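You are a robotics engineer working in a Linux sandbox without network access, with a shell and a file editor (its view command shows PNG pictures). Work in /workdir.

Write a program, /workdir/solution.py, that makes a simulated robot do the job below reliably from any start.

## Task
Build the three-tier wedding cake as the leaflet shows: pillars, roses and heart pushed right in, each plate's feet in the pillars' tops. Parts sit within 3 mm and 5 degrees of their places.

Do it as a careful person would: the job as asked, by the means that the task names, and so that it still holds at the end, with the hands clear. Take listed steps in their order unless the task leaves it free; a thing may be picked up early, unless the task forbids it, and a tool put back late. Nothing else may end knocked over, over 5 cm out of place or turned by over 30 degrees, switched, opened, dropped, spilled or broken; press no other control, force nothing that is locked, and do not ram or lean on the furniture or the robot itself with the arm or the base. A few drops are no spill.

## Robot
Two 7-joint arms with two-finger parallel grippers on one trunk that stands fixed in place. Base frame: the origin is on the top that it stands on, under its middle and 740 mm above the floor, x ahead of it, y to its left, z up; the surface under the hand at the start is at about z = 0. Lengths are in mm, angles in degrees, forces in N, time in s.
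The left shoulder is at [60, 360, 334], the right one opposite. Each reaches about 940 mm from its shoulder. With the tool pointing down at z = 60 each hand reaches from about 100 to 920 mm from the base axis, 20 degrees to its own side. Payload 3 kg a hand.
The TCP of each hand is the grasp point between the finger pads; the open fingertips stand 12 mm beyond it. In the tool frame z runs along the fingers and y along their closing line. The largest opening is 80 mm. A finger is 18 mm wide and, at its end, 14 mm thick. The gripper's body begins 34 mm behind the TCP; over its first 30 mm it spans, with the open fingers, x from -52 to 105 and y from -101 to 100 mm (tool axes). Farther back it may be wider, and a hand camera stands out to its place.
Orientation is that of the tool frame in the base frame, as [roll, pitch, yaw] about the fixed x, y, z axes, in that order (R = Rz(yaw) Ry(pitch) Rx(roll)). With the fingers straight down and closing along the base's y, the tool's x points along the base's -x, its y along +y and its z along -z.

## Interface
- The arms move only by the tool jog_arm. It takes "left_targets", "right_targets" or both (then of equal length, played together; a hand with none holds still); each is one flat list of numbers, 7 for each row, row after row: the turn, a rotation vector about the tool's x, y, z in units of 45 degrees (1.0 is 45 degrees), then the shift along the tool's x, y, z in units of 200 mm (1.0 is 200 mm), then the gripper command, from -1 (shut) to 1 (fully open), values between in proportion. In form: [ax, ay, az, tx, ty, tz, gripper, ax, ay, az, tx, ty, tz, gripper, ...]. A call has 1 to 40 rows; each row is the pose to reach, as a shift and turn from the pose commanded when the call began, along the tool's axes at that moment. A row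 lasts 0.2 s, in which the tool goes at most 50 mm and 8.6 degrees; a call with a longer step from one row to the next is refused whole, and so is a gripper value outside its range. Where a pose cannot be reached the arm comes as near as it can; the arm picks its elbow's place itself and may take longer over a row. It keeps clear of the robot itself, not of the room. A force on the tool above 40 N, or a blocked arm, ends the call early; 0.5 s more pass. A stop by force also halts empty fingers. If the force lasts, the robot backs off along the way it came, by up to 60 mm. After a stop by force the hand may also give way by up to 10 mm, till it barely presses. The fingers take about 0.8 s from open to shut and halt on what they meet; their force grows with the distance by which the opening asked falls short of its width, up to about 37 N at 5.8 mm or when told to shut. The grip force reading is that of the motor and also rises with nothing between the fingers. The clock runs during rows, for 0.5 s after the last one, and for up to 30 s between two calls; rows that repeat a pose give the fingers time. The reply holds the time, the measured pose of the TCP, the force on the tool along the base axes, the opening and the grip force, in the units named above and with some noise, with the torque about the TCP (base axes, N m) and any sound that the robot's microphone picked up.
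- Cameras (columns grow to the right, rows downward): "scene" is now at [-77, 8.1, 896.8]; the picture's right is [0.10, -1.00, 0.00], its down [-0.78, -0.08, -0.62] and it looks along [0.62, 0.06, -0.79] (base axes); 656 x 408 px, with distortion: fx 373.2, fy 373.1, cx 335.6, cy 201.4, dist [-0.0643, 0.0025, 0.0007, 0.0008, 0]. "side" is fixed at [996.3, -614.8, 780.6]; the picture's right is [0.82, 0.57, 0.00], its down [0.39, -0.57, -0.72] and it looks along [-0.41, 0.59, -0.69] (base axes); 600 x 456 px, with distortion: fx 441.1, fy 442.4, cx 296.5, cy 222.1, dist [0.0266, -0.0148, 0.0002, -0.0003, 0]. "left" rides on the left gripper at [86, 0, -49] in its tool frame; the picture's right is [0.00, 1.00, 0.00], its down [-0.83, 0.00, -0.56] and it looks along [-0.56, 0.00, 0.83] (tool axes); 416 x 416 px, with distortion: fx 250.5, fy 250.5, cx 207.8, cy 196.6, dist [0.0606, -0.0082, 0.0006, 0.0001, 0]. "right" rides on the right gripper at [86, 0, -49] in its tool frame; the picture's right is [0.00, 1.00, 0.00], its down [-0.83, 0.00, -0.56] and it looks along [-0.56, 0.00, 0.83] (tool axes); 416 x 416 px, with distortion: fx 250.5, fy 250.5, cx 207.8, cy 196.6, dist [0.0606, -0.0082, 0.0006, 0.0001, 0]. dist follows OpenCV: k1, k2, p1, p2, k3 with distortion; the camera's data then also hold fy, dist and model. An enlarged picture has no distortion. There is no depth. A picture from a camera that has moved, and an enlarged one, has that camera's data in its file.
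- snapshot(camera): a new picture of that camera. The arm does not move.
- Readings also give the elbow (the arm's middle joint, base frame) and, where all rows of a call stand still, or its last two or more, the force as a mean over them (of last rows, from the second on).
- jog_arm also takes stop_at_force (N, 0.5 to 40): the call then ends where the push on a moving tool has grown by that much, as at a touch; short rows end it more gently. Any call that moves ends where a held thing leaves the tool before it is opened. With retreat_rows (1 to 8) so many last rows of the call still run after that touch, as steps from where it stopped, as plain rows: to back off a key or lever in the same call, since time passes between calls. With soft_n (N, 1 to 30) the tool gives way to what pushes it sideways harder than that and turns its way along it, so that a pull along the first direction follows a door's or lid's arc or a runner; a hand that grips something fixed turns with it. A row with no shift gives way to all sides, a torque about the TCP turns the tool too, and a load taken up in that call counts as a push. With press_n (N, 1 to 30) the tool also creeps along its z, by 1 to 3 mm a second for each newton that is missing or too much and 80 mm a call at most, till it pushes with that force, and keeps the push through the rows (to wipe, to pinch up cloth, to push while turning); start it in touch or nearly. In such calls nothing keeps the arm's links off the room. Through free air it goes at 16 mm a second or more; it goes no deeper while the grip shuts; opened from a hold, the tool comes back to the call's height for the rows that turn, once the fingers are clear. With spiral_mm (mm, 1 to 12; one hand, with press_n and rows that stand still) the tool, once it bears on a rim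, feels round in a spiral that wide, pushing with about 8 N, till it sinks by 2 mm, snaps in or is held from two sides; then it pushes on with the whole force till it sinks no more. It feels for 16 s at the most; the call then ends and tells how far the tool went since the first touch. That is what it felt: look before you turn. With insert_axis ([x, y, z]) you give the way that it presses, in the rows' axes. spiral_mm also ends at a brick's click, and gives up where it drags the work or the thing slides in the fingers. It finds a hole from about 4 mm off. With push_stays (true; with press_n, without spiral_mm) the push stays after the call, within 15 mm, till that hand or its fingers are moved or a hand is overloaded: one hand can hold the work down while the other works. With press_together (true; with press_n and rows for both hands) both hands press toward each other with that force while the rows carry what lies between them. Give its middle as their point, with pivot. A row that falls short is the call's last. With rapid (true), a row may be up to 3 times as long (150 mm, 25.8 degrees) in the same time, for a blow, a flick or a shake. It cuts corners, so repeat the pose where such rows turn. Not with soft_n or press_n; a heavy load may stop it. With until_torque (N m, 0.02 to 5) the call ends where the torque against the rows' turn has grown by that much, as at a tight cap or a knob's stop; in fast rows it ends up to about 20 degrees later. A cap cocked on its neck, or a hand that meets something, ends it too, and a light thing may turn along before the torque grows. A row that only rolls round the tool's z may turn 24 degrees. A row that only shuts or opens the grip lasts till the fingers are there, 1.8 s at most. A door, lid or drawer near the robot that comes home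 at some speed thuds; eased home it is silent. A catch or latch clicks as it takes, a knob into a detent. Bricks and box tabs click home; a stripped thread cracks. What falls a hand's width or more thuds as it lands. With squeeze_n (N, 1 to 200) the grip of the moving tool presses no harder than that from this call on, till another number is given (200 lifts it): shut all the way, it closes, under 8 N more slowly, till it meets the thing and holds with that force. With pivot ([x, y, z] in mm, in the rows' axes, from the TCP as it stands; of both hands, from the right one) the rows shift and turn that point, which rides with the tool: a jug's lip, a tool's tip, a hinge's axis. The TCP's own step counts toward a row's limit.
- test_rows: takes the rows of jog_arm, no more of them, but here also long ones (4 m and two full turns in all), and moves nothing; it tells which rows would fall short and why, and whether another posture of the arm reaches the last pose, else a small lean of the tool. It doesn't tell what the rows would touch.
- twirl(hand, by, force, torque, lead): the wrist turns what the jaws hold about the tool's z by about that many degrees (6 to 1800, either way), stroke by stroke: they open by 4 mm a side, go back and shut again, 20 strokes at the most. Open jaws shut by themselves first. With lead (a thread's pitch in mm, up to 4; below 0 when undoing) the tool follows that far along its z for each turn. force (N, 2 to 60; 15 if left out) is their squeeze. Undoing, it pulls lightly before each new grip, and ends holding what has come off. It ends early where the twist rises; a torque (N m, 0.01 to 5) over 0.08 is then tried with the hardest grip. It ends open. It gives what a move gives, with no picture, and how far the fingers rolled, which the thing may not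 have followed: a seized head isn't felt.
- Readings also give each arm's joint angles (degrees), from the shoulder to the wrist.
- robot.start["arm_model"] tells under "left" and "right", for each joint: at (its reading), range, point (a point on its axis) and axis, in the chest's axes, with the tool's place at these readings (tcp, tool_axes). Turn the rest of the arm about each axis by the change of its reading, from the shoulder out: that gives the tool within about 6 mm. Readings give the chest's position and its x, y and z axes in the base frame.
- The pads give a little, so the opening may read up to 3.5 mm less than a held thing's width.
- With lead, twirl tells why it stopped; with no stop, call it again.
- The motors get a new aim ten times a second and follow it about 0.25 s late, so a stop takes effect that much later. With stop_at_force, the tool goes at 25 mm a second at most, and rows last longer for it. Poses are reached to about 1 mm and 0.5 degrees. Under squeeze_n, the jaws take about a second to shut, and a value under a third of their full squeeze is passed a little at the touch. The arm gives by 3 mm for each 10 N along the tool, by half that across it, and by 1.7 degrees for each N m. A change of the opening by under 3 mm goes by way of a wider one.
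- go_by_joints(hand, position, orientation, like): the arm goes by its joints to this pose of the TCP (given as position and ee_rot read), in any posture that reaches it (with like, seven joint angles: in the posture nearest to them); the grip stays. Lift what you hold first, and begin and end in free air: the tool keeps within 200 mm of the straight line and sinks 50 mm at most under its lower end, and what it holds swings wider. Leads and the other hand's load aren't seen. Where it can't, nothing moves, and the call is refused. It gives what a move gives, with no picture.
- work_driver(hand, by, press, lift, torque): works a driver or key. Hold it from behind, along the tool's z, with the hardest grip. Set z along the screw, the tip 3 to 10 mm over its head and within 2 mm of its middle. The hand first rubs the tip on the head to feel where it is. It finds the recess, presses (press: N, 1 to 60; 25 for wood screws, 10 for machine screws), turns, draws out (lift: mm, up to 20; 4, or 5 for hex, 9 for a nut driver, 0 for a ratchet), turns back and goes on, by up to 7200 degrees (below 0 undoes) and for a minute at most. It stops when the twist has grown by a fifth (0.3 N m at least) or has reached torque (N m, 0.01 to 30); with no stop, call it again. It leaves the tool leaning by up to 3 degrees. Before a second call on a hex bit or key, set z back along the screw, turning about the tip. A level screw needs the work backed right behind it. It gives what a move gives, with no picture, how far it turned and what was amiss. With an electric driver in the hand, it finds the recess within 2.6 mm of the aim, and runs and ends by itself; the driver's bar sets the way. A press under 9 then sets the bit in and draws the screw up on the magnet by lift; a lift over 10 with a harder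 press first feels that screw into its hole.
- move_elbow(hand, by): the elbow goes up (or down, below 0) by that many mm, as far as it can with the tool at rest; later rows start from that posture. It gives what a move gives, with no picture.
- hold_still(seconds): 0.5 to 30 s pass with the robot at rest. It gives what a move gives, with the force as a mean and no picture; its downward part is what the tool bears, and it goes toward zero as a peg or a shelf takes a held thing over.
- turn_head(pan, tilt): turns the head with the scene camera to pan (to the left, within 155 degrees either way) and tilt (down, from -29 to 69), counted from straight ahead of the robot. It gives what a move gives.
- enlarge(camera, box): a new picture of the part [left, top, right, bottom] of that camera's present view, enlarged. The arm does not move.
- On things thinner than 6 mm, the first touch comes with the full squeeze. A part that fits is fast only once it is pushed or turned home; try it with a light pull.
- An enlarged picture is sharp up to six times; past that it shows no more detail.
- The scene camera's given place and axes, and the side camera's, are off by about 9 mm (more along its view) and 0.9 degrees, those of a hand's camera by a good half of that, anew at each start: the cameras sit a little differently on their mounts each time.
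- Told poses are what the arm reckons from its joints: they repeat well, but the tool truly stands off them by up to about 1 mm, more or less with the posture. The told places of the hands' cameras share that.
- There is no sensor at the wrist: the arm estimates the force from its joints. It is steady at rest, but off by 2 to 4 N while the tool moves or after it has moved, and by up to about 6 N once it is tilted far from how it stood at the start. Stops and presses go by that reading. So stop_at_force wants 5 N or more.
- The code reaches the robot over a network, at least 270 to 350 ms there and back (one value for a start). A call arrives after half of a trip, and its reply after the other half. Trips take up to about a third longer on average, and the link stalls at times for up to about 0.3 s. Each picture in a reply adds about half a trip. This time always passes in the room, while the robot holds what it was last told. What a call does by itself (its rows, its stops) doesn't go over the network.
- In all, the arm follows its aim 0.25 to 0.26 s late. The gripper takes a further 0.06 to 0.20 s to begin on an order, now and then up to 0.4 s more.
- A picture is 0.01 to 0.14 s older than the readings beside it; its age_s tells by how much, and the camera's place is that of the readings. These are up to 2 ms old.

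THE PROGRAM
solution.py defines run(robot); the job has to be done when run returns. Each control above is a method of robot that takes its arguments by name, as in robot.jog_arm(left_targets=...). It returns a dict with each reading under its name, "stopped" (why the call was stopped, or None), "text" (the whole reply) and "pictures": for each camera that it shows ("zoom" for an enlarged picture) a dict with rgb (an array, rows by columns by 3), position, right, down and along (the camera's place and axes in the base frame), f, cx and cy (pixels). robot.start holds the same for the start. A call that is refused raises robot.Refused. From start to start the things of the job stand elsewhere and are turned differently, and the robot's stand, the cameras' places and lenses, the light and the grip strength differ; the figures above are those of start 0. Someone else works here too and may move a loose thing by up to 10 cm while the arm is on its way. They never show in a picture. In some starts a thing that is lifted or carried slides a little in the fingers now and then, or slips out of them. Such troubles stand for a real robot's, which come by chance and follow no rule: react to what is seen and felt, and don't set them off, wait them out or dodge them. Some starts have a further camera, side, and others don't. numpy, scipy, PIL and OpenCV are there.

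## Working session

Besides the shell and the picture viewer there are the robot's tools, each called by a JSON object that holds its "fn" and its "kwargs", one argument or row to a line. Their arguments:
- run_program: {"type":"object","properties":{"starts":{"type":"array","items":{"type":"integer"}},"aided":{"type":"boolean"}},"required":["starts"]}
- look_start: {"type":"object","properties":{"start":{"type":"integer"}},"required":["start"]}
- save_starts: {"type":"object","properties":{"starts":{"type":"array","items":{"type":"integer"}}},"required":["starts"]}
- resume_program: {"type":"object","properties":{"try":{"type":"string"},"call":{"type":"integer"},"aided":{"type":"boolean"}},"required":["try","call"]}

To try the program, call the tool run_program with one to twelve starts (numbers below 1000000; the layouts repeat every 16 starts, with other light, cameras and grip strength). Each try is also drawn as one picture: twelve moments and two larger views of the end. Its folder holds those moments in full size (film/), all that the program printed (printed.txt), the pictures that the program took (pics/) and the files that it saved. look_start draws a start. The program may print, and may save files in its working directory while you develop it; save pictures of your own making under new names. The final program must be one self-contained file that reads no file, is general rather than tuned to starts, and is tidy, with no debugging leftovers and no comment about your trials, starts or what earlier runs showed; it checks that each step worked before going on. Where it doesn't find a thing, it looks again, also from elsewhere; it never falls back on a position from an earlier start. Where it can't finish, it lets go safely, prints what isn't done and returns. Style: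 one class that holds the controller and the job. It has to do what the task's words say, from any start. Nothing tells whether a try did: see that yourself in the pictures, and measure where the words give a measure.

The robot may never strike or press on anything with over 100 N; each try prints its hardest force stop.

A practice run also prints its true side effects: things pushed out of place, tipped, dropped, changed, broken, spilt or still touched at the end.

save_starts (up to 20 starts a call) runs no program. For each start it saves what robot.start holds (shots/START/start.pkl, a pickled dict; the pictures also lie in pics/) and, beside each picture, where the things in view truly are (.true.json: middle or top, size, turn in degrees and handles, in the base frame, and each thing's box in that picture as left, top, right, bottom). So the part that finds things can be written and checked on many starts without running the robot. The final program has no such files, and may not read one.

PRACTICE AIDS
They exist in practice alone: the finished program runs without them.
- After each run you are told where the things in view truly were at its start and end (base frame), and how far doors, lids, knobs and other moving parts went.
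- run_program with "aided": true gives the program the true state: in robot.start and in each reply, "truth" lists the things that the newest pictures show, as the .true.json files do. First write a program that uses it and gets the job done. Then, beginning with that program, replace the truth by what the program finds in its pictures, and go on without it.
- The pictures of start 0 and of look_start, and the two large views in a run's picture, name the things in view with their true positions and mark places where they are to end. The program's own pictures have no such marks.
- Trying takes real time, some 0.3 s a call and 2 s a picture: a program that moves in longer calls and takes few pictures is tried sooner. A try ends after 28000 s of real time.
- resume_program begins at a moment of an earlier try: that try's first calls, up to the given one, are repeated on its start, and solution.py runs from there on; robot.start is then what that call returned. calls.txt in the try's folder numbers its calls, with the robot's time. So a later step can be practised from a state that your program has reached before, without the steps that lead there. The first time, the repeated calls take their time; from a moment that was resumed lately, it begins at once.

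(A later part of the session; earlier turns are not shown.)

View /tmp/m.png

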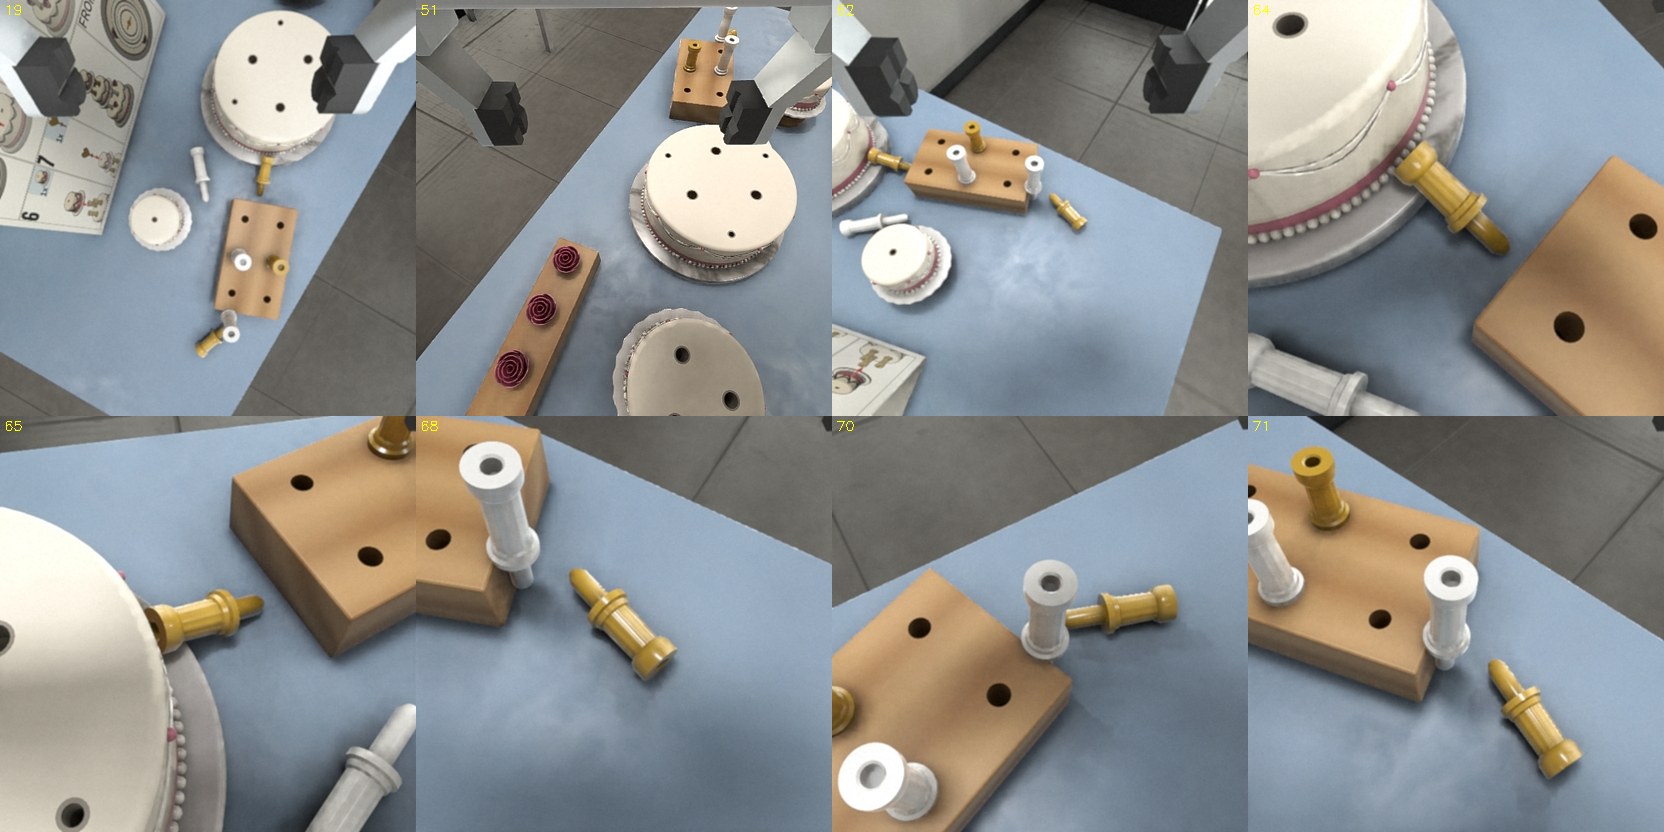

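```bash
cd /workdir && wc -l src/* && cat src/a_head.py src/b_kinds.py
```

```text
  138 src/a_head.py
  101 src/b_kinds.py
  319 src/c_motion.py
  146 src/d_look.py
  162 src/e_fit.py
  138 src/f_find.py
  242 src/g_pegs.py
  231 src/h_tiers.py
   49 src/i_job.py
    4 src/z_run.py
 1530 total
"""Builds the three-tier wedding cake: roses, tall pillars, middle tier, short pillars, top tier, heart.

Lengths are in mm and angles in degrees. Poses are 4x4 matrices in a world frame whose z = 0 is the table top.
A peg part's frame has its origin at the peg's tip and z along the part; a tier's frame lies in the middle of its
top, with x toward one of its pillars or feet.
"""
from itertools import combinations, product
from types import SimpleNamespace

import cv2
import numpy as np
from scipy.optimize import least_squares
from scipy.spatial.transform import Rotation


def frame(at=(0, 0, 0), yaw=0, pitch=0, roll=0):
    pose = np.eye(4)
    pose[:3, :3] = Rotation.from_euler("xyz", [roll, pitch, yaw], degrees=True).as_matrix()
    pose[:3, 3] = at
    return pose


def twist(motion):
    """Poses from rows of [shift, rotation vector in degrees]."""
    motion = np.asarray(motion, float)
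    poses = np.zeros(motion.shape[:-1] + (4, 4))
    poses[..., :3, :3] = Rotation.from_rotvec(np.radians(motion[..., 3:6])).as_matrix()
    poses[..., :3, 3] = motion[..., :3]
    poses[..., 3, 3] = 1
    return poses


def moved(pose, by):
    pose = pose.copy()
    pose[:3, 3] += by
    return pose


def carry(pose, points):
    """Points given in a frame (or in each of a stack of frames), expressed in the frame's parent."""
    return np.asarray(points, float) @ np.swapaxes(pose[..., :3, :3], -1, -2) + pose[..., None, :3, 3]


def turn_between(a, b):
    """The rotation vector, in degrees about the axes of a, that turns a into b."""
    return np.degrees(Rotation.from_matrix(a[:3, :3].T @ b[:3, :3]).as_rotvec())


def apart(a, b):
    return norm(a[:3, 3] - b[:3, 3]), norm(turn_between(a, b))


def line(a, b, step=45, turn=8):
    """Evenly spaced poses after a, up to and with b."""
    shift, angle = apart(a, b)
    parts = np.arange(1, max(1, int(np.ceil(max(shift / step, angle / turn)))) + 1)[:, None]
    motion = np.r_[(inv(a) @ b)[:3, 3], turn_between(a, b)]
    return list(a @ twist(motion * parts / len(parts)))


def glide(a, b):
    """Closely spaced poses after a, up to and with b, on a straight line that begins and ends slowly."""
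    parts = np.linspace(0, 1, int(6 + 1.1 * np.sqrt(apart(a, b)[0]) + apart(a, b)[1] / 8))[1:, None]
    return list(a @ twist(np.r_[(inv(a) @ b)[:3, 3], turn_between(a, b)] * parts ** 2 * (3 - 2 * parts)))


def spun(pose, toward):
    """The pose turned about its own z until its x points as nearly as it can in a direction."""
    return pose @ frame(yaw=heading(np.asarray(toward) @ pose[:3, :3]))


def tilt(pose):
    """The angle between a frame's z and the vertical."""
    return np.degrees(np.arccos(np.clip(pose[2, 2], -1, 1)))


def heading(vector):
    return np.degrees(np.arctan2(vector[1], vector[0]))


def wrap(angle, period=360):
    return (angle + period / 2) % period - period / 2


def ring(radius, count, z=0, start=0):
    angles = np.radians(start + np.arange(count) * 360 / count)
    return np.c_[radius * np.cos(angles), radius * np.sin(angles), np.full(count, z)]


def lattice(*axes):
    return np.stack(np.meshgrid(*axes, indexing="ij"), -1).reshape(-1, len(axes)).astype(float)


def shell(low, high, spacing, margin):
    """Points over the faces of a box, each with the margin that it has to keep from obstacles."""
    points = lattice(*[np.linspace(a, b, int(np.ceil((b - a) / spacing)) + 1) for a, b in zip(low, high)])
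    points = points[((points == low) | (points == high)).any(1)]
    return np.c_[points, np.full(len(points), margin)]


def box(pose, half):
    return SimpleNamespace(into=inv(pose), half=np.array(half, float), round=False, pad=0)


def drum(pose, radius, low, high, pad=0):
    return SimpleNamespace(into=inv(pose @ frame((0, 0, (low + high) / 2))), round=True, pad=pad,
                           half=np.array([radius, (high - low) / 2]))


def distance(solid, points):
    """The signed distance of points from a box or drum."""
    local = np.abs(carry(solid.into, points))
    if solid.round:
        local = np.c_[np.hypot(local[:, 0], local[:, 1]), local[:, 2]]
    out = local - solid.half
    return np.sqrt((np.maximum(out, 0) ** 2).sum(1)) + np.minimum(out.max(1), 0) - solid.pad


norm, inv = np.linalg.norm, np.linalg.inv
HANDS = ("left", "right")
OTHER = {"left": "right", "right": "left"}
SIDE = {"left": 1, "right": -1}
UP = np.array([0.0, 0.0, 1.0])
DOWN = np.diag([-1.0, 1.0, -1.0, 1.0])
TABLE = box(frame((500, 0, -100)), (2000, 2000, 100))
WALL = box(frame((500, 1190, 0)), (2000, 500, 2000))
NEAR_SIDE = box(frame((200, 0, 140)), (200, 600, 140))

# The gripper in its tool frame: palm, housing, side box, camera, flange and its handle, and one finger.
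PALM = np.concatenate([shell(*part) for part in [
    ((-21, -100, -50), (21, 100, -34), 13, 3), ((-30, -103, -110), (30, 103, -55), 19, 4),
    ((-53, -19, -84), (-29, 19, -44), 13, 3), ((72, -16, -84), (108, 16, -48), 12, 4),
    ((-42, -42, -185), (42, 42, -110), 21, 6), ((-30, -98, -160), (30, 98, -110), 25, 6)]])
FINGER = np.concatenate([shell((-9, 0, -6), (9, 13.5, 12.3), 6.5, 1), shell((-10, 10, -34), (10, 25, -20), 8, 1.5)])
PAD_MIDDLE = 3.6
# Spheres round the forearm: distance back from the wrist, offset to the inner side, radius.
FOREARM = np.array([(0, -10, 50), (0, 40, 48), (0, 88, 48), (50, 100, 42), (100, 100, 42), (150, 75, 45),
                    (200, 35, 55), (250, 0, 62), (310, 0, 62), (380, 0, 65)], float)


def turned(*profile, at=(0, 0, 0)):
    """A convex solid of revolution about z from pairs of height and radius, as its corner points."""
    return np.concatenate([ring(radius, 20 if radius < 30 else 48, z) for z, radius in profile]) + at


def slab(pose, half):
    return carry(pose, lattice(*[(-size, size) for size in half]))


def kind(name, colour, pieces, solids, stances, **more):
    """What is known of a sort of thing: convex pieces for its outline, solids for its bulk, the ways it can rest."""
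    chance = np.random.default_rng(0)
    sizes = np.array([np.sort(np.ptp(piece, axis=0))[1:].prod() for piece in pieces])
    chosen = [pieces[i] for i in chance.choice(len(pieces), 60, p=sizes / sizes.sum())]
    core = np.array([chance.dirichlet((0.7, 0.7, 0.7)) @ chance.choice(piece, 3, replace=False) for piece in chosen])
    bulk = np.concatenate([piece[::max(len(piece) // 16, 1)] for piece in pieces])
    _, width, length = np.sort(np.ptp(np.concatenate(pieces), axis=0))
    return SimpleNamespace(**{"faces": [], "grips": [], "count": 1, "sure": 0.3, "round": False, "peg": 0, **more}, name=name,
                           colour=colour, pieces=pieces, solids=solids, stances=stances, core=core, width=width,
                           length=length, middle=core.mean(0), bulk=np.c_[bulk, np.ones(len(bulk))])


def grips_across(height, width, opening, spins, cost=0):
    """Grips across a part's axis at this height, with the tool leaning from that axis by more or less."""
    return [SimpleNamespace(tool=frame((0, 0, height), spin, lean) @ DOWN @ frame((0, 0, -depth)), family=(lean, depth, width),
                            width=width, opening=opening, cost=cost + 0.6 * abs(lean) + 4 * (depth - PAD_MIDDLE))
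            for spin, depth in product(spins, (PAD_MIDDLE, 8))
            for lean in (0, 15, -15, 30, -30, 42, -42, 52, -52, 62, -62, 75, -75, 90, -90, 135, -135)]


def peg_part(name, colour, pieces, peg, lying, **more):
    """A part with a peg: it stands in its block or on its tip, or it lies with its tip at a height and a slope."""
    solids = [drum(np.eye(4), np.hypot(*piece[:, :2].T).max(), piece[:, 2].min(), piece[:, 2].max()) for piece in pieces]
    stances = [frame((0, 0, z), yaw) for z in (BLOCK_HEIGHT - peg, 0) for yaw in range(0, 1 if more["round"] else 180, 12)]
    stances += [frame((0, 0, lying[0]), yaw, 0, lying[1]) for yaw in range(0, 360, 12)]
    return kind(name, colour, pieces, solids, stances, peg=peg, **more)


def pillar(name, colour, peg, height, **more):
    pieces = [turned((0, 3), (6, 5.9), (peg, 5.9)), turned((peg, 13), (peg + 4.5, 13)),
              turned((peg + 4.5, 10.5), (peg + 8.5, 10.5)), turned((peg + 8.5, 9), (height - 11, 9)),
              turned((height - 12, 9), (height - 8, 12), (height, 12))]
    lengthwise = [SimpleNamespace(tool=frame((0, 0, (peg + height) / 2), spin, 0, 90) @ frame((0, 0, -20)), family=None,
                                  width=height - peg, opening=height - peg + 12, cost=90) for spin in SPINS]
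    return peg_part(name, colour, pieces, peg, (13.5, 91), faces=[ring(4.6, 20, height)], height=height, count=3,
                    round=True, grips=grips_across(height - 23, 17.5, 33, SPINS) + lengthwise, squeeze=12, **more)


def tier(name, radius, height, plate, top, sockets, feet=0, base=4, **more):
    """A cake of this radius and height on a plate; top is the height of its top where it waits."""
    pieces = [turned((-height, radius), (-4.5, radius), (0, radius - 3)), turned((-height - base, plate), (-height, plate))]
    solids = [drum(np.eye(4), radius + 1, -height, 0), drum(np.eye(4), plate, -height - base, -height)]
    stances = [frame((0, 0, top), 180)]
    if feet:
        pieces += [turned((-FOOT, 2.3), (0, 3.2), at=at) for at in ring(feet, 3, -height - base)]
        stances.append(frame((0, 0, height + base + FOOT), 180))
    return kind(name, "pale", pieces, solids, stances, radius=radius, plate=plate, top=top, height=height + base,
                sockets=sockets, round=True, sure=0.5, **more)


def block(name, half):
    return kind(name, "wood", [slab(frame(), half)], [box(frame(), half)],
                [frame((0, 0, half[2]), yaw) for yaw in range(0, 180, 6)], faces=[slab(frame(), half)[1::2]])


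BLOCK_HEIGHT, RISER_HEIGHT, FOOT, SPINS = 44, 36, 7, range(0, 360, 15)
TALL_SEATS, ROSE_SEATS, SHORT_SEATS, HEART_SEAT = ring(48, 3), ring(79, 3, start=60), ring(32, 3), np.zeros((1, 3))
BOTTOM = tier("bottom tier", 100, 76, 122, 88, np.r_[TALL_SEATS, ROSE_SEATS], base=12, bores=[7.7] * 3 + [4.9] * 3)
MIDDLE = tier("middle tier", 65, 55, 79, 95, SHORT_SEATS, feet=48, riser=52, bores=[7.7] * 3)
TOP = tier("top tier", 38.5, 45, 53.5, 85, HEART_SEAT, feet=32, riser=39, bores=[4.9], squeeze=4.5, grips=[
    SimpleNamespace(tool=frame((0, 0, -15), yaw) @ DOWN, width=70, opening=80, cost=0) for yaw in range(0, 360, 60)])
TALL = pillar("tall pillar", "pale", 36, 96, tier=BOTTOM, seats=TALL_SEATS, sure=0.45)
SHORT = pillar("short pillar", "gold", 28, 73, tier=MIDDLE, seats=SHORT_SEATS)
ROSE = peg_part("rose", "rose", [turned((0, 1.5), (3, 3), (22, 3)), turned((22, 8), (27, 9)),
                                 turned((27, 9), (35, 14.5), (43, 16.6), (47, 14), (49, 8))],
                22, (3, 72), tier=BOTTOM, seats=ROSE_SEATS, count=3, round=True, squeeze=12,
                grips=grips_across(41, 32, 45, SPINS))
HALF_HEART = np.r_[turned((-2.75, 12.5), (2.75, 12.5))[:, [0, 2, 1]] + (11.5, 0, 62.5), [(0, -2.75, 36), (0, 2.75, 36)]]
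HEART = peg_part("heart", "gold", [turned((0, 1.5), (3, 3), (40, 3)), turned((22, 8), (25, 8), (27, 4)),
                                   HALF_HEART, HALF_HEART * (-1, 1, 1)],
                 22, (10, 95), tier=TOP, seats=HEART_SEAT, round=False, squeeze=12,
                 grips=grips_across(59, 5, 24, (0, 180)) + grips_across(62, 48, 60, (90, 270), cost=40))
PILLAR_BLOCK = block("pillar block", (95, 55, BLOCK_HEIGHT / 2))
FLOWER_BLOCK = block("flower block", (125, 30, BLOCK_HEIGHT / 2))
BOARD = frame((30, 0, 133), 0, -26.5), (1.5, 210, 148.5)
LEAFLET = kind("leaflet", "pale", [slab(*BOARD)], [box(*BOARD), box(frame((-55, 0, 100)), (45, 160, 100))],
               [frame(yaw=yaw) for yaw in range(-45, 46, 5)])
KINDS = BOTTOM, MIDDLE, LEAFLET, TOP, PILLAR_BLOCK, FLOWER_BLOCK, ROSE, SHORT, HEART, TALL

HOVER = 25  # how high over its place a thing is first looked at
CRADLE_GAP = 60  # the opening of the fingers that hold the middle tier's plate between their sides
CLEAR, SNUG = 10, -8  # how far off its rim those fingers stand before and while they hold it
RIBBON = -44  # the height of the middle of the ribbon round the middle tier
# Where to look for things: hand, point, slants, range and directions of view; first the whole table, then closer.
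ANY_WAY = range(0, 360, 30)
STATIONS = [("right", (630, -190, 0), (0, 12), 480, ANY_WAY), ("left", (620, 300, 0), (0, 12), 480, ANY_WAY),
            ("right", (420, -200, 80), (25, 10), 440, range(120, 250, 30))]
STATIONS += [("left" if y > 0 else "right", (x, y, 0), (slant, 12), 420, ANY_WAY)
             for slant in (0, 25) for y in (130, -90, 380, -340) for x in (720, 460)]
```

```bash
cd /workdir && cat src/c_motion.py src/d_look.py
```

```text
class Setback(Exception):
    """A step did not go as planned."""


class CakeBuilder:
    def __init__(self, robot):
        self.robot = robot
        self.reading = robot.start
        self.random = np.random.default_rng(0)
        self.things, self.fixtures, self.given_up, self.overviews = [], [], [], {}
        self.arms = {hand: self.describe_arm(hand) for hand in HANDS}

    # ---------------------------------------------------------------- the arms

    def describe_arm(self, hand):
        start = self.robot.start
        model, camera = start["arm_model"][hand], start["pictures"][hand]
        chest, tool, lens = np.eye(4), np.eye(4), np.eye(4)
        chest[:3] = np.c_[np.transpose(start["chest axes"]), start["chest position"]]
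        tool[:3] = np.c_[np.transpose(model["tool_axes"]), model["tcp"]]
        lens[:3] = np.c_[camera["right"], camera["down"], camera["along"], camera["position"]]
        points = carry(chest, model["point"])
        axes = np.array(model["axis"]) @ chest[:3, :3].T
        axes /= norm(axes, axis=1, keepdims=True)
        screws = np.zeros((7, 4, 4))
        screws[:, :3, :3] = np.cross(np.eye(3), axes[:, None])
        screws[:, :3, 3] = np.cross(points, axes)
        told = frame(start[hand + "_position"], *start[hand + "_ee_rot"][::-1])
        return SimpleNamespace(
            points=points, axes=axes, screws=screws, squares=screws @ screws, tool=chest @ tool,
            zero=np.array(model["at"]), limits=np.array(model["range"]).T + [[5], [-5]],
            camera=camera, mount=inv(told) @ lens, skew=np.eye(4), focus=1.0, icing=np.log([210, 200, 180]), bias=np.zeros(3),
            aim=told, gap=80.0, load=None)

    def call(self, control, **arguments):
        reply = getattr(self.robot, control)(**arguments)
        if "left_position" in reply:
            self.reading = reply
        return reply

    def tool(self, hand):
        at = self.reading[hand + "_position"] + self.arms[hand].bias
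        return frame(at, *self.reading[hand + "_ee_rot"][::-1])

    def joints(self, hand):
        return np.array(self.reading[hand + "_joint angles"], float)

    def gap(self, hand):
        return self.reading[hand + "_finger_gap"]

    def jog(self, paths, step=45, turn=8, rest=1, **options):
        """Moves one or both tools through their lists of poses. Returns whether the moves went all the way."""
        rows = {}
        for hand, path in paths.items():
            poses = [self.arms[hand].aim] + list(path)
            rows[hand] = [pose for a, b in zip(poses, poses[1:]) for pose in line(a, b, step, turn)]
        count = max(map(len, rows.values())) + rest
        for first in range(0, count, 40):
            for hand, poses in rows.items():
                arm, targets = self.arms[hand], []
                part = [poses[min(i, len(poses) - 1)] for i in range(first, min(first + 40, count))]
                for pose in part:
                    targets += [*turn_between(arm.aim, pose) / 45, *(inv(arm.aim) @ pose)[:3, 3] / 200, arm.gap / 40 - 1]
                options[hand + "_targets"] = [float(value) for value in targets]
                arm.aim = part[-1]
            stopped = self.call("jog_arm", **options)["stopped"]
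            short = any(np.greater(apart(self.tool(hand), self.arms[hand].aim), (6, 3)).any() for hand in rows)
            if stopped or short:
                for hand in rows:
                    self.arms[hand].aim = self.tool(hand)
                return False
        return True

    def move(self, hand, *path, **options):
        if not self.jog({hand: path}, **options):
            raise Setback(f"the {hand} hand did not get where it should")

    def ease(self, hand, *path, **options):
        """A short, exact move, which takes out what is left between the commanded and the measured pose."""
        lag = inv(self.tool(hand)) @ self.arms[hand].aim
        return self.jog({hand: [pose @ lag for pose in path]}, **options)

    def grip(self, hand, gap, force=200):
        """Opens or shuts the fingers and returns the opening that they reach."""
        self.arms[hand].gap = gap
        self.jog({hand: [self.arms[hand].aim]}, rest=0 if gap else 3, squeeze_n=force)
        return self.gap(hand)

    # ---------------------------------------------------------------- kinematics

    def forward(self, hand, joints):
        """The tool's pose and each joint's place and axis at these joint angles."""
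        arm = self.arms[hand]
        angles = np.radians(joints - arm.zero)[:, None, None]
        links = np.eye(4) + np.sin(angles) * arm.screws + (1 - np.cos(angles)) * arm.squares
        links[0, :3, 3] += arm.bias
        for i in range(1, 7):
            links[i] = links[i - 1] @ links[i]
        points = carry(links, arm.points[:, None])[:, 0]
        return links[6] @ arm.tool, points, (links[:, :3, :3] @ arm.axes[:, :, None])[:, :, 0]

    def inverse(self, hand, goal, joints, swivel=None):
        """Joint angles for a pose, found from the given ones; with swivel the elbow is drawn to that side."""
        low, high = self.arms[hand].limits
        for attempt in range(45):
            pose, points, axes = self.forward(hand, joints)
            spin = cv2.Rodrigues(goal[:3, :3] @ pose[:3, :3].T)[0][:, 0]
            error = np.r_[(goal[:3, 3] - pose[:3, 3]) / 300, spin]
            jacobian = np.r_[np.cross(axes, pose[:3, 3] - points).T / 300, axes.T]
            solver = jacobian.T @ inv(jacobian @ jacobian.T + 1e-3 * np.eye(6))
            change = np.degrees(solver @ error)
            if swivel is not None and attempt < 25:
                pull = (np.array([0, 0, swivel, 0, 0, 0, 0]) - joints) * [0.1, 0, 0.5, 0, 0.2, 0, 0]
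                pull += np.maximum(low + 20 - joints, 0) - np.maximum(joints - high + 20, 0)
                change += pull - solver @ jacobian @ pull
            if norm(error) < 3e-3 and np.abs(change).max() < 0.7:
                return joints
            joints = np.clip(joints + change / max(1, np.abs(change).max() / 20), low, high)
        return None

    def roll(self, hand, pose):
        """Roughly the angle of the last joint at a pose."""
        bearing = heading(pose[:3, 3] - self.arms[hand].points[1])
        return wrap(SIDE[hand] * (heading(pose[:3, 1]) - 90 - bearing) + 45) - 45

    def postures(self, hand, goal):
        """The postures that reach a pose, the more natural ones first."""
        shoulder = self.arms[hand].points[1]
        if norm(goal[:3, 3] - 210 * goal[:3, 2] - shoulder) > 815:
            return
        bearing, roll = -SIDE[hand] * heading(goal[:3, 3] - shoulder), self.roll(hand, goal)
        for swivel in (0, 50, -50):
            for wrist in (roll, -45 + (-150 if roll > -45 else 150)):
                seed = np.clip([bearing, 15, 0, 110, 0, 70, wrist], *self.arms[hand].limits)
                joints = self.inverse(hand, goal, seed, swivel)
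                if joints is not None:
                    yield joints
                    break
            else:
                return

    def follow(self, hand, poses, joints):
        """The postures in which the arm would pass along a path, or None if it cannot."""
        way = [joints]
        for a, b in zip(poses, poses[1:]):
            for pose in line(a, b, 45, 15):
                way.append(self.inverse(hand, pose, way[-1]))
                if way[-1] is None:
                    return None
        return way

    # ---------------------------------------------------------------- clearance and planning

    def limbs(self, hand, joints):
        """Spheres (x, y, z, radius) that cover the forearm and the wrist."""
        pose, points, axes = self.forward(hand, joints)
        back = axes[4] * np.sign(axes[4] @ (points[3] - points[4]))
        forearm = points[4] + FOREARM[:, :2] @ np.array([back, -SIDE[hand] * axes[5]])
        wrist = carry(pose, [(0, 0, -165), (0, 0, -205), (0, 0, -245)])
        return np.r_[np.c_[forearm, FOREARM[:, 2]], np.c_[wrist, np.full(3, 50)]]

    @staticmethod
    def gripper_solids(pose, gap):
        parts = [((0, 0, -42), (21, 100, 8)), ((0, 0, -105), (30, 103, 55)), ((-41, 0, -64), (12, 19, 20))]
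        for side in (1, -1):
            parts += [((0, side * (gap / 2 + 7), 3), (9.5, 7.5, 10)), ((0, side * (gap / 2 + 14), -20), (10, 12, 14))]
        return [box(pose @ frame(at), half) for at, half in parts]

    def arm_solids(self, hand, joints=None, pad=20):
        joints = self.joints(hand) if joints is None else joints
        pose = self.forward(hand, joints)[0]
        solids = [drum(frame(ball[:3]), 0, 0, 0, ball[3]) for ball in self.limbs(hand, joints)]
        solids += self.gripper_solids(pose, self.gap(hand)) + [box(pose @ frame((90, 0, -66)), (18, 16, 18))]
        for solid in solids:
            solid.pad += pad
        return solids

    @staticmethod
    def solids(thing):
        into = inv(thing.pose)
        return [SimpleNamespace(**{**vars(solid), "into": solid.into @ into}) for solid in thing.kind.solids]

    def clutter(self, *spared):
        return [solid for thing in self.things if not any(thing is other for other in spared)
                for solid in self.solids(thing)]

    def obstacles(self, *spared):
        """The table first, then the wall and the things; until the leaflet is found, all the room it might take."""
        return [TABLE, WALL] + self.fixtures + self.clutter(*spared) + ([] if self.having(LEAFLET) else [NEAR_SIDE])

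    @staticmethod
    def hand_points(gap, load=None):
        finger = FINGER + [0, gap / 2, 0, 0]
        points = [PALM, finger, finger * [1, -1, 1, 1]]
        if load is not None:
            points.append(np.c_[carry(load.grasp, load.kind.bulk[:, :3]), load.kind.bulk[:, 3]])
        return np.concatenate(points)

    @staticmethod
    def clearance(balls, solids, pose=np.eye(4), enough=40):
        """The least distance between the solids and spheres that are given in the frame of pose."""
        points, radii = carry(pose, balls[:, :3]), balls[:, 3]
        middle = (points.min(0) + points.max(0))[None] / 2
        extent = (norm(points - middle, axis=1) + radii).max()
        for solid in solids:
            if distance(solid, middle)[0] - extent < enough:
                enough = min(enough, (distance(solid, points) - radii).min())
        return enough

    def plan(self, hand, options, solids, gap=None, spare=10):
        """Yields the options that the arm can carry out, best first, each with the posture for its first pose.

        An option has a path of poses and a cost; room of less than spare mm round the hand adds to the cost.
        """
        waiting = sorted(options, key=lambda option: option.cost)
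        for option in waiting:
            option.room = None
        while waiting:
            option = waiting.pop(0)
            if option.room is None:
                option.room, points = spare, self.hand_points(getattr(option, "gap", gap or self.gap(hand)))
                for pose in sorted(option.path, key=lambda pose: pose[2, 3]):
                    if option.room >= 0 and self.clearance(points, solids[:1], pose) >= 0:
                        option.room = self.clearance(points, solids[1:], pose, option.room)
                    else:
                        option.room = -1
                if option.room >= 0:
                    option.cost += 100 * (1 - option.room / spare) ** 2
                    waiting = sorted([option] + waiting, key=lambda option: option.cost)
                continue
            for option.joints in self.postures(hand, option.path[0]):
                option.way = self.follow(hand, option.path, option.joints)
                if option.way and all(self.clearance(self.limbs(hand, q), solids) > 8 for q in option.way):
                    yield option
                    break

    def effort(self, hand, pose):
        """A cost for getting the tool to a pose, which is higher for a twisted wrist and for a long reach."""
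        arm, roll, wrist = self.arms[hand], self.roll(hand, pose), pose[:3, 3] - 210 * pose[:3, 2]
        return (0.1 * abs(roll - self.joints(hand)[6]) + max(abs(roll + 45) - 125, 0) + 0.03 * norm(pose[:3, 3] - arm.aim[:3, 3])
                + 0.2 * max(norm(wrist - arm.points[1]) - 680, 0) + 0.1 * max(-SIDE[hand] * wrist[1] - 100, 0))

    def route(self, hand, goal, joints, solids):
        """A way up, across and down to a pose: the poses across, and the posture after them."""
        arm = self.arms[hand]
        points = self.hand_points(self.gap(hand), arm.load)

        def room(q):
            return min(self.clearance(points, solids, self.forward(hand, q)[0], 20),
                       self.clearance(self.limbs(hand, q), solids, enough=20))

        ends = (arm.aim, self.joints(hand)), (goal, joints)
        least = [min(room(q) - 3, 0) for _, q in ends]
        for detour, height in product((False, True), (0, 170, 240, 320, 400, 480)):
            tops, corners = [], []
            for (pose, q), allowed in zip(ends, least):
                for rise in np.linspace(1, 0, 4) * max(height - pose[2, 3], 0):
                    way = self.follow(hand, [pose, moved(pose, rise * UP)], q)
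                    if way and all(room(q) >= allowed for q in way[1:]):
                        break
                tops.append(moved(pose, rise * UP))
                corners.append(way[-1] if way else q)
            if detour:
                corners.insert(1, next(self.postures(hand, self.parking(hand, height))))
            across = [q for a, b in zip(corners, corners[1:])
                      for q in np.linspace(a, b, int(np.abs(b - a).max() / 4) + 3)[1:]]
            need = np.minimum(15, np.minimum(np.arange(len(across)) * 3 + room(corners[0]),
                                             np.arange(len(across))[::-1] * 3 + room(corners[-1])) - 2)
            if all(room(q) >= wanted for q, wanted in zip(across, need)):
                poses = [tops[0]]
                path = [self.forward(hand, q)[0] for q in across[:-1]] + [tops[1]]
                for pose, later in zip(path, path[1:]):
                    if np.greater(apart(poses[-1], later), (45, 8)).any():
                        poses.append(pose)
                return poses + [tops[1]], corners[-1]
        return None

    def travel(self, hand, goal, joints):
        """Takes the tool round all known things to a pose; the other arm makes way if it has to."""
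        arm, other = self.arms[hand], OTHER[hand]
        route = self.route(hand, goal, joints, self.obstacles() + self.arm_solids(other))
        if route is None and not self.is_parked(other) and norm(goal - self.parking(hand)) > 1:
            self.park(other)
            route = self.route(hand, goal, joints, self.obstacles() + self.arm_solids(other))
        if route is None:
            raise Setback(f"there is no free way for the {hand} hand")
        poses, posture = route
        arrived = self.jog({hand: poses if norm(poses[0] - arm.aim) > 0.01 else poses[1:]})
        if not arrived and self.reading["stopped"]:
            raise Setback(f"the {hand} hand met something on its way")
        if not arrived or norm(self.limbs(hand, self.joints(hand)) - self.limbs(hand, posture), axis=1).max() > 60:
            angles = Rotation.from_matrix(poses[-1][:3, :3]).as_euler("xyz", degrees=True)
            reply = self.call("go_by_joints", hand=hand, position=(poses[-1][:3, 3] - arm.bias).tolist(),
                              orientation=angles.tolist(), like=posture.tolist())
            arm.aim = self.tool(hand) if reply["stopped"] else poses[-1]
        if norm(goal - arm.aim) > 0.01:
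            self.move(hand, goal)

    @staticmethod
    def parking(hand, height=420):
        return frame((340, 530 * SIDE[hand], max(height, 420))) @ DOWN

    def is_parked(self, hand):
        return apart(self.arms[hand].aim, self.parking(hand))[0] < 5

    def park(self, hand):
        if not self.is_parked(hand):
            self.travel(hand, self.parking(hand), next(self.postures(hand, self.parking(hand))))

    def go(self, hand, option):
        """Goes to the start of a planned path, after parking the other arm if that stands in the path."""
        solids = self.arm_solids(OTHER[hand], pad=30)
        points = self.hand_points(self.gap(hand))
        if any(min(self.clearance(points, solids, self.forward(hand, q)[0]),
                   self.clearance(self.limbs(hand, q), solids)) < 0 for q in option.way):
            self.park(OTHER[hand])
        self.travel(hand, option.path[0], option.joints)

    # ---------------------------------------------------------------- pictures

    def photo(self, hand, point=None, size=0):
        """A picture from a hand's camera: all that it sees, or a field size mm wide round a point."""
        arm = self.arms[hand]
        width = arm.camera["rgb"].shape[0]
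        corner, side = np.zeros(2), width
        if point is not None:
            x, y, depth = carry(inv(self.tool(hand) @ arm.mount @ arm.skew), [point])[0]
            side = np.clip(size * arm.camera["f"] / depth, width / 6, width)
            middle = np.array([x, y]) * arm.camera["f"] / depth + [arm.camera["cx"], arm.camera["cy"]]
            corner = np.clip(middle - side / 2, 0, width - side)
        picture = self.call("enlarge", camera=hand, box=[int(v) for v in (*corner, *corner + side)])["pictures"]["zoom"]
        told = np.eye(4)
        told[:3] = np.c_[picture["right"], picture["down"], picture["along"], picture["position"]]
        view = SimpleNamespace(hand=hand, told=told, rgb=picture["rgb"].astype(np.float32), told_f=picture["f"],
                               middle=np.array([picture["cx"], picture["cy"]]), maps={}, grippers=[
                solid for side in HANDS
                for solid in self.gripper_solids(self.tool(side), self.gap(side))])
        return self.rectify(view)

    def rectify(self, view):
        """Gives a picture its camera's pose and focal length as far as they are calibrated."""
        arm = self.arms[view.hand]
        view.pose, view.f = moved(view.told @ arm.skew, arm.bias), view.told_f * arm.focus
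        return view

    @staticmethod
    def project(view, points):
        local = carry(inv(view.pose), points)
        return local[..., :2] / np.maximum(local[..., 2:], 1) * view.f + view.middle

    @staticmethod
    def unproject(view, pixels, z):
        """Where the rays through these pixels meet the level z."""
        rays = np.c_[(pixels - view.middle) / view.f, np.ones(len(pixels))] @ view.pose[:3, :3].T
        return view.pose[:3, 3] + rays * ((z - view.pose[2, 3]) / np.minimum(rays[:, 2:], -1e-3))

    @staticmethod
    def sample(image, pixels, outside=0):
        flat = pixels.reshape(-1, pixels.shape[-2], 2).astype(np.float32)
        values = cv2.remap(image, flat, None, cv2.INTER_LINEAR, borderValue=(outside,) * 4)
        return values.reshape(pixels.shape[:-1] + image.shape[2:])

    def viewpoints(self, hand, point, slants, ranges, solids, yaws=range(0, 360, 30), near=25):
        """Options for looking at a point, slanted from the vertical by so much, with nothing in the line of sight."""
        arm, options = self.arms[hand], []
        for (i, slant), (j, reach), yaw in product(enumerate(slants), enumerate(ranges), yaws):
            lens = frame(point, yaw + 90, 0, 180 - slant) @ frame((0, 0, -reach))
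            sight = np.linspace(point, lens[:3, 3], int(reach / 10))[int(near / 10):-3]
            if self.clearance(np.c_[sight, np.linspace(0, 4, len(sight))], solids, enough=1) > 0:
                pose = lens @ inv(arm.mount @ arm.skew)
                options.append(SimpleNamespace(path=[pose], yaw=yaw, cost=12 * (i + j) + self.effort(hand, pose)))
        return options

    def look(self, hand, point, size, slants=(34, 20, 48), ranges=(230, 290), at=None, **more):
        """Brings a hand's camera to bear on a point (of the thing at) and takes a picture."""
        options = self.viewpoints(hand, point, slants, ranges, self.obstacles(at), **more)
        option = next(self.plan(hand, options, self.obstacles(), spare=25), None)
        if option is None:
            raise Setback(f"the {hand} camera cannot look at {np.round(point)}")
        self.go(hand, option)
        return self.photo(hand, point, size)

    # ---------------------------------------------------------------- holes and the cameras' calibration

    def holes(self, view, z):
        """The round dark holes in bright level surfaces at the height z: rows of x, y, z and radius."""
        grey = cv2.GaussianBlur(view.rgb.mean(2), (0, 0), 0.7)
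        scale = view.f / norm(self.unproject(view, np.array([grey.shape]) / 2, z)[0] - view.pose[:3, 3])
        ground = cv2.morphologyEx(grey, cv2.MORPH_CLOSE, np.ones((int(12 * scale) * 2 + 3,) * 2, np.uint8))
        shade = grey / (ground + 1)
        count, labels, stats, _ = cv2.connectedComponentsWithStats((shade < 0.75).astype(np.uint8))
        spokes, found = ring(1, 32), []
        for label in np.nonzero((stats[:, 4] > 6) & (stats[:, 4] < 500 * scale ** 2))[0]:
            rows, columns = np.nonzero(labels == label)
            points = self.unproject(view, np.c_[columns, rows], z)
            centre = points.mean(0)
            spread = np.sqrt(np.maximum(np.linalg.eigvalsh(np.cov(points[:, :2].T)), 0)) * 2
            radius = spread.mean()
            if shade[rows, columns].min() > 0.5 or spread[0] < 0.7 * spread[1] or not 2.5 < radius < 11:
                continue
            for _ in range(2):
                steps = np.linspace(radius - 2 - 1 / scale, radius + 2 + 2 / scale, 80)
                values = self.sample(grey, self.project(view, centre + spokes[:, None] * steps[:, None]))
                outer = values[:, -8:].mean(1, keepdims=True)
                radii = steps[-1 - np.argmax(values[:, ::-1] < 0.8 * outer, 1)]
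                terms = np.c_[spokes[:, :2], np.ones(len(spokes))]
                *shift, radius = circle = np.linalg.lstsq(terms, radii, rcond=None)[0]
                centre[:2] += shift
            if np.std(radii - terms @ circle) < 0.3 + 0.3 / scale and outer.min() > 0.7 * outer.max():
                found.append([*centre, radius])
        return np.array(found).reshape(-1, 4)

    @staticmethod
    def triangle(holes, radius, tolerance=0.08):
        """The frame of three big holes that lie evenly round a circle, with x to the one nearest the robot."""
        best, pose = tolerance, None
        for three in combinations(holes[holes[:, 3] > 6, :3], 3):
            centre = np.mean(three, 0)
            arms = (three - centre)[:, :2] @ [1, 1j]
            error = np.abs(np.abs(arms) / radius - 1).max()
            if error < best:
                best, pose = error, frame(centre, 180 + wrap(np.angle((arms ** 3).sum(), deg=True) / 3 - 180, 120))
        return pose

    def calibrate(self, hand, tier):
        """Finds how the camera really sits on the hand from several views of the bottom tier's six holes."""
        arm, sightings = self.arms[hand], []
        pattern = BOTTOM.sockets
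        bearing = heading(tier.pose[:3, 3] - arm.points[1])
        for turn, slant, reach in (-140, 22, 300), (-80, 42, 230), (-10, 45, 300), (25, 15, 220), (85, 30, 260):
            yaws = bearing + SIDE[hand] * turn + np.array([-12, 0, 12])
            try:
                view = self.look(hand, tier.pose[:3, 3], 215, (slant, 34), (reach, 320), tier, yaws=yaws)
            except Setback:
                continue
            holes = self.holes(view, BOTTOM.top)
            pose = self.triangle(holes, norm(pattern[0]))
            if pose is not None:
                tier.pose = pose
                gaps = norm(carry(pose, pattern)[:, None] - holes[:, :3], axis=2)
                seen = gaps.min(1) < 5
                sightings.append((view, pattern[seen], self.project(view, holes[gaps.argmin(1)[seen], :3])))
        if len(sightings) < 4:
            raise Setback("the bottom tier's holes were not seen often enough")

        def misfit(x):
            arm.skew, arm.focus, errors = twist(x[:6]), 1 + x[6] / 100, [x[:7] / [60, 60, 60, 6, 6, 6, 6]]
            for view, points, pixels in sightings:
                seen = self.project(self.rectify(view), carry(frame(x[7:10], x[10]), points))
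                errors.append((seen - pixels).ravel() * 250 / view.f)
            return np.concatenate(errors)

        arm.bias = np.zeros(3)
        start = np.r_[np.zeros(7), tier.pose[:3, 3], 180 + wrap(heading(tier.pose[:3, 0]) - 180, 120)]
        result = least_squares(misfit, start, loss="soft_l1", f_scale=0.3)
        error = np.sqrt(np.mean(misfit(result.x) ** 2))
        if error > 0.6:
            arm.skew, arm.focus = np.eye(4), 1.0
            raise Setback(f"the {hand} camera's views of the bottom tier do not agree")
        spots = carry(tier.pose, np.r_[ring(25, 24), ring(65, 24)])
        icing = np.concatenate([self.sample(view.rgb, self.project(view, spots)) for view, _, _ in sightings])
        arm.icing = np.log(icing[icing.max(1) <= min(245, np.median(icing.max(1)))] + 4).mean(0)
        return frame(result.x[7:10], result.x[10])
```

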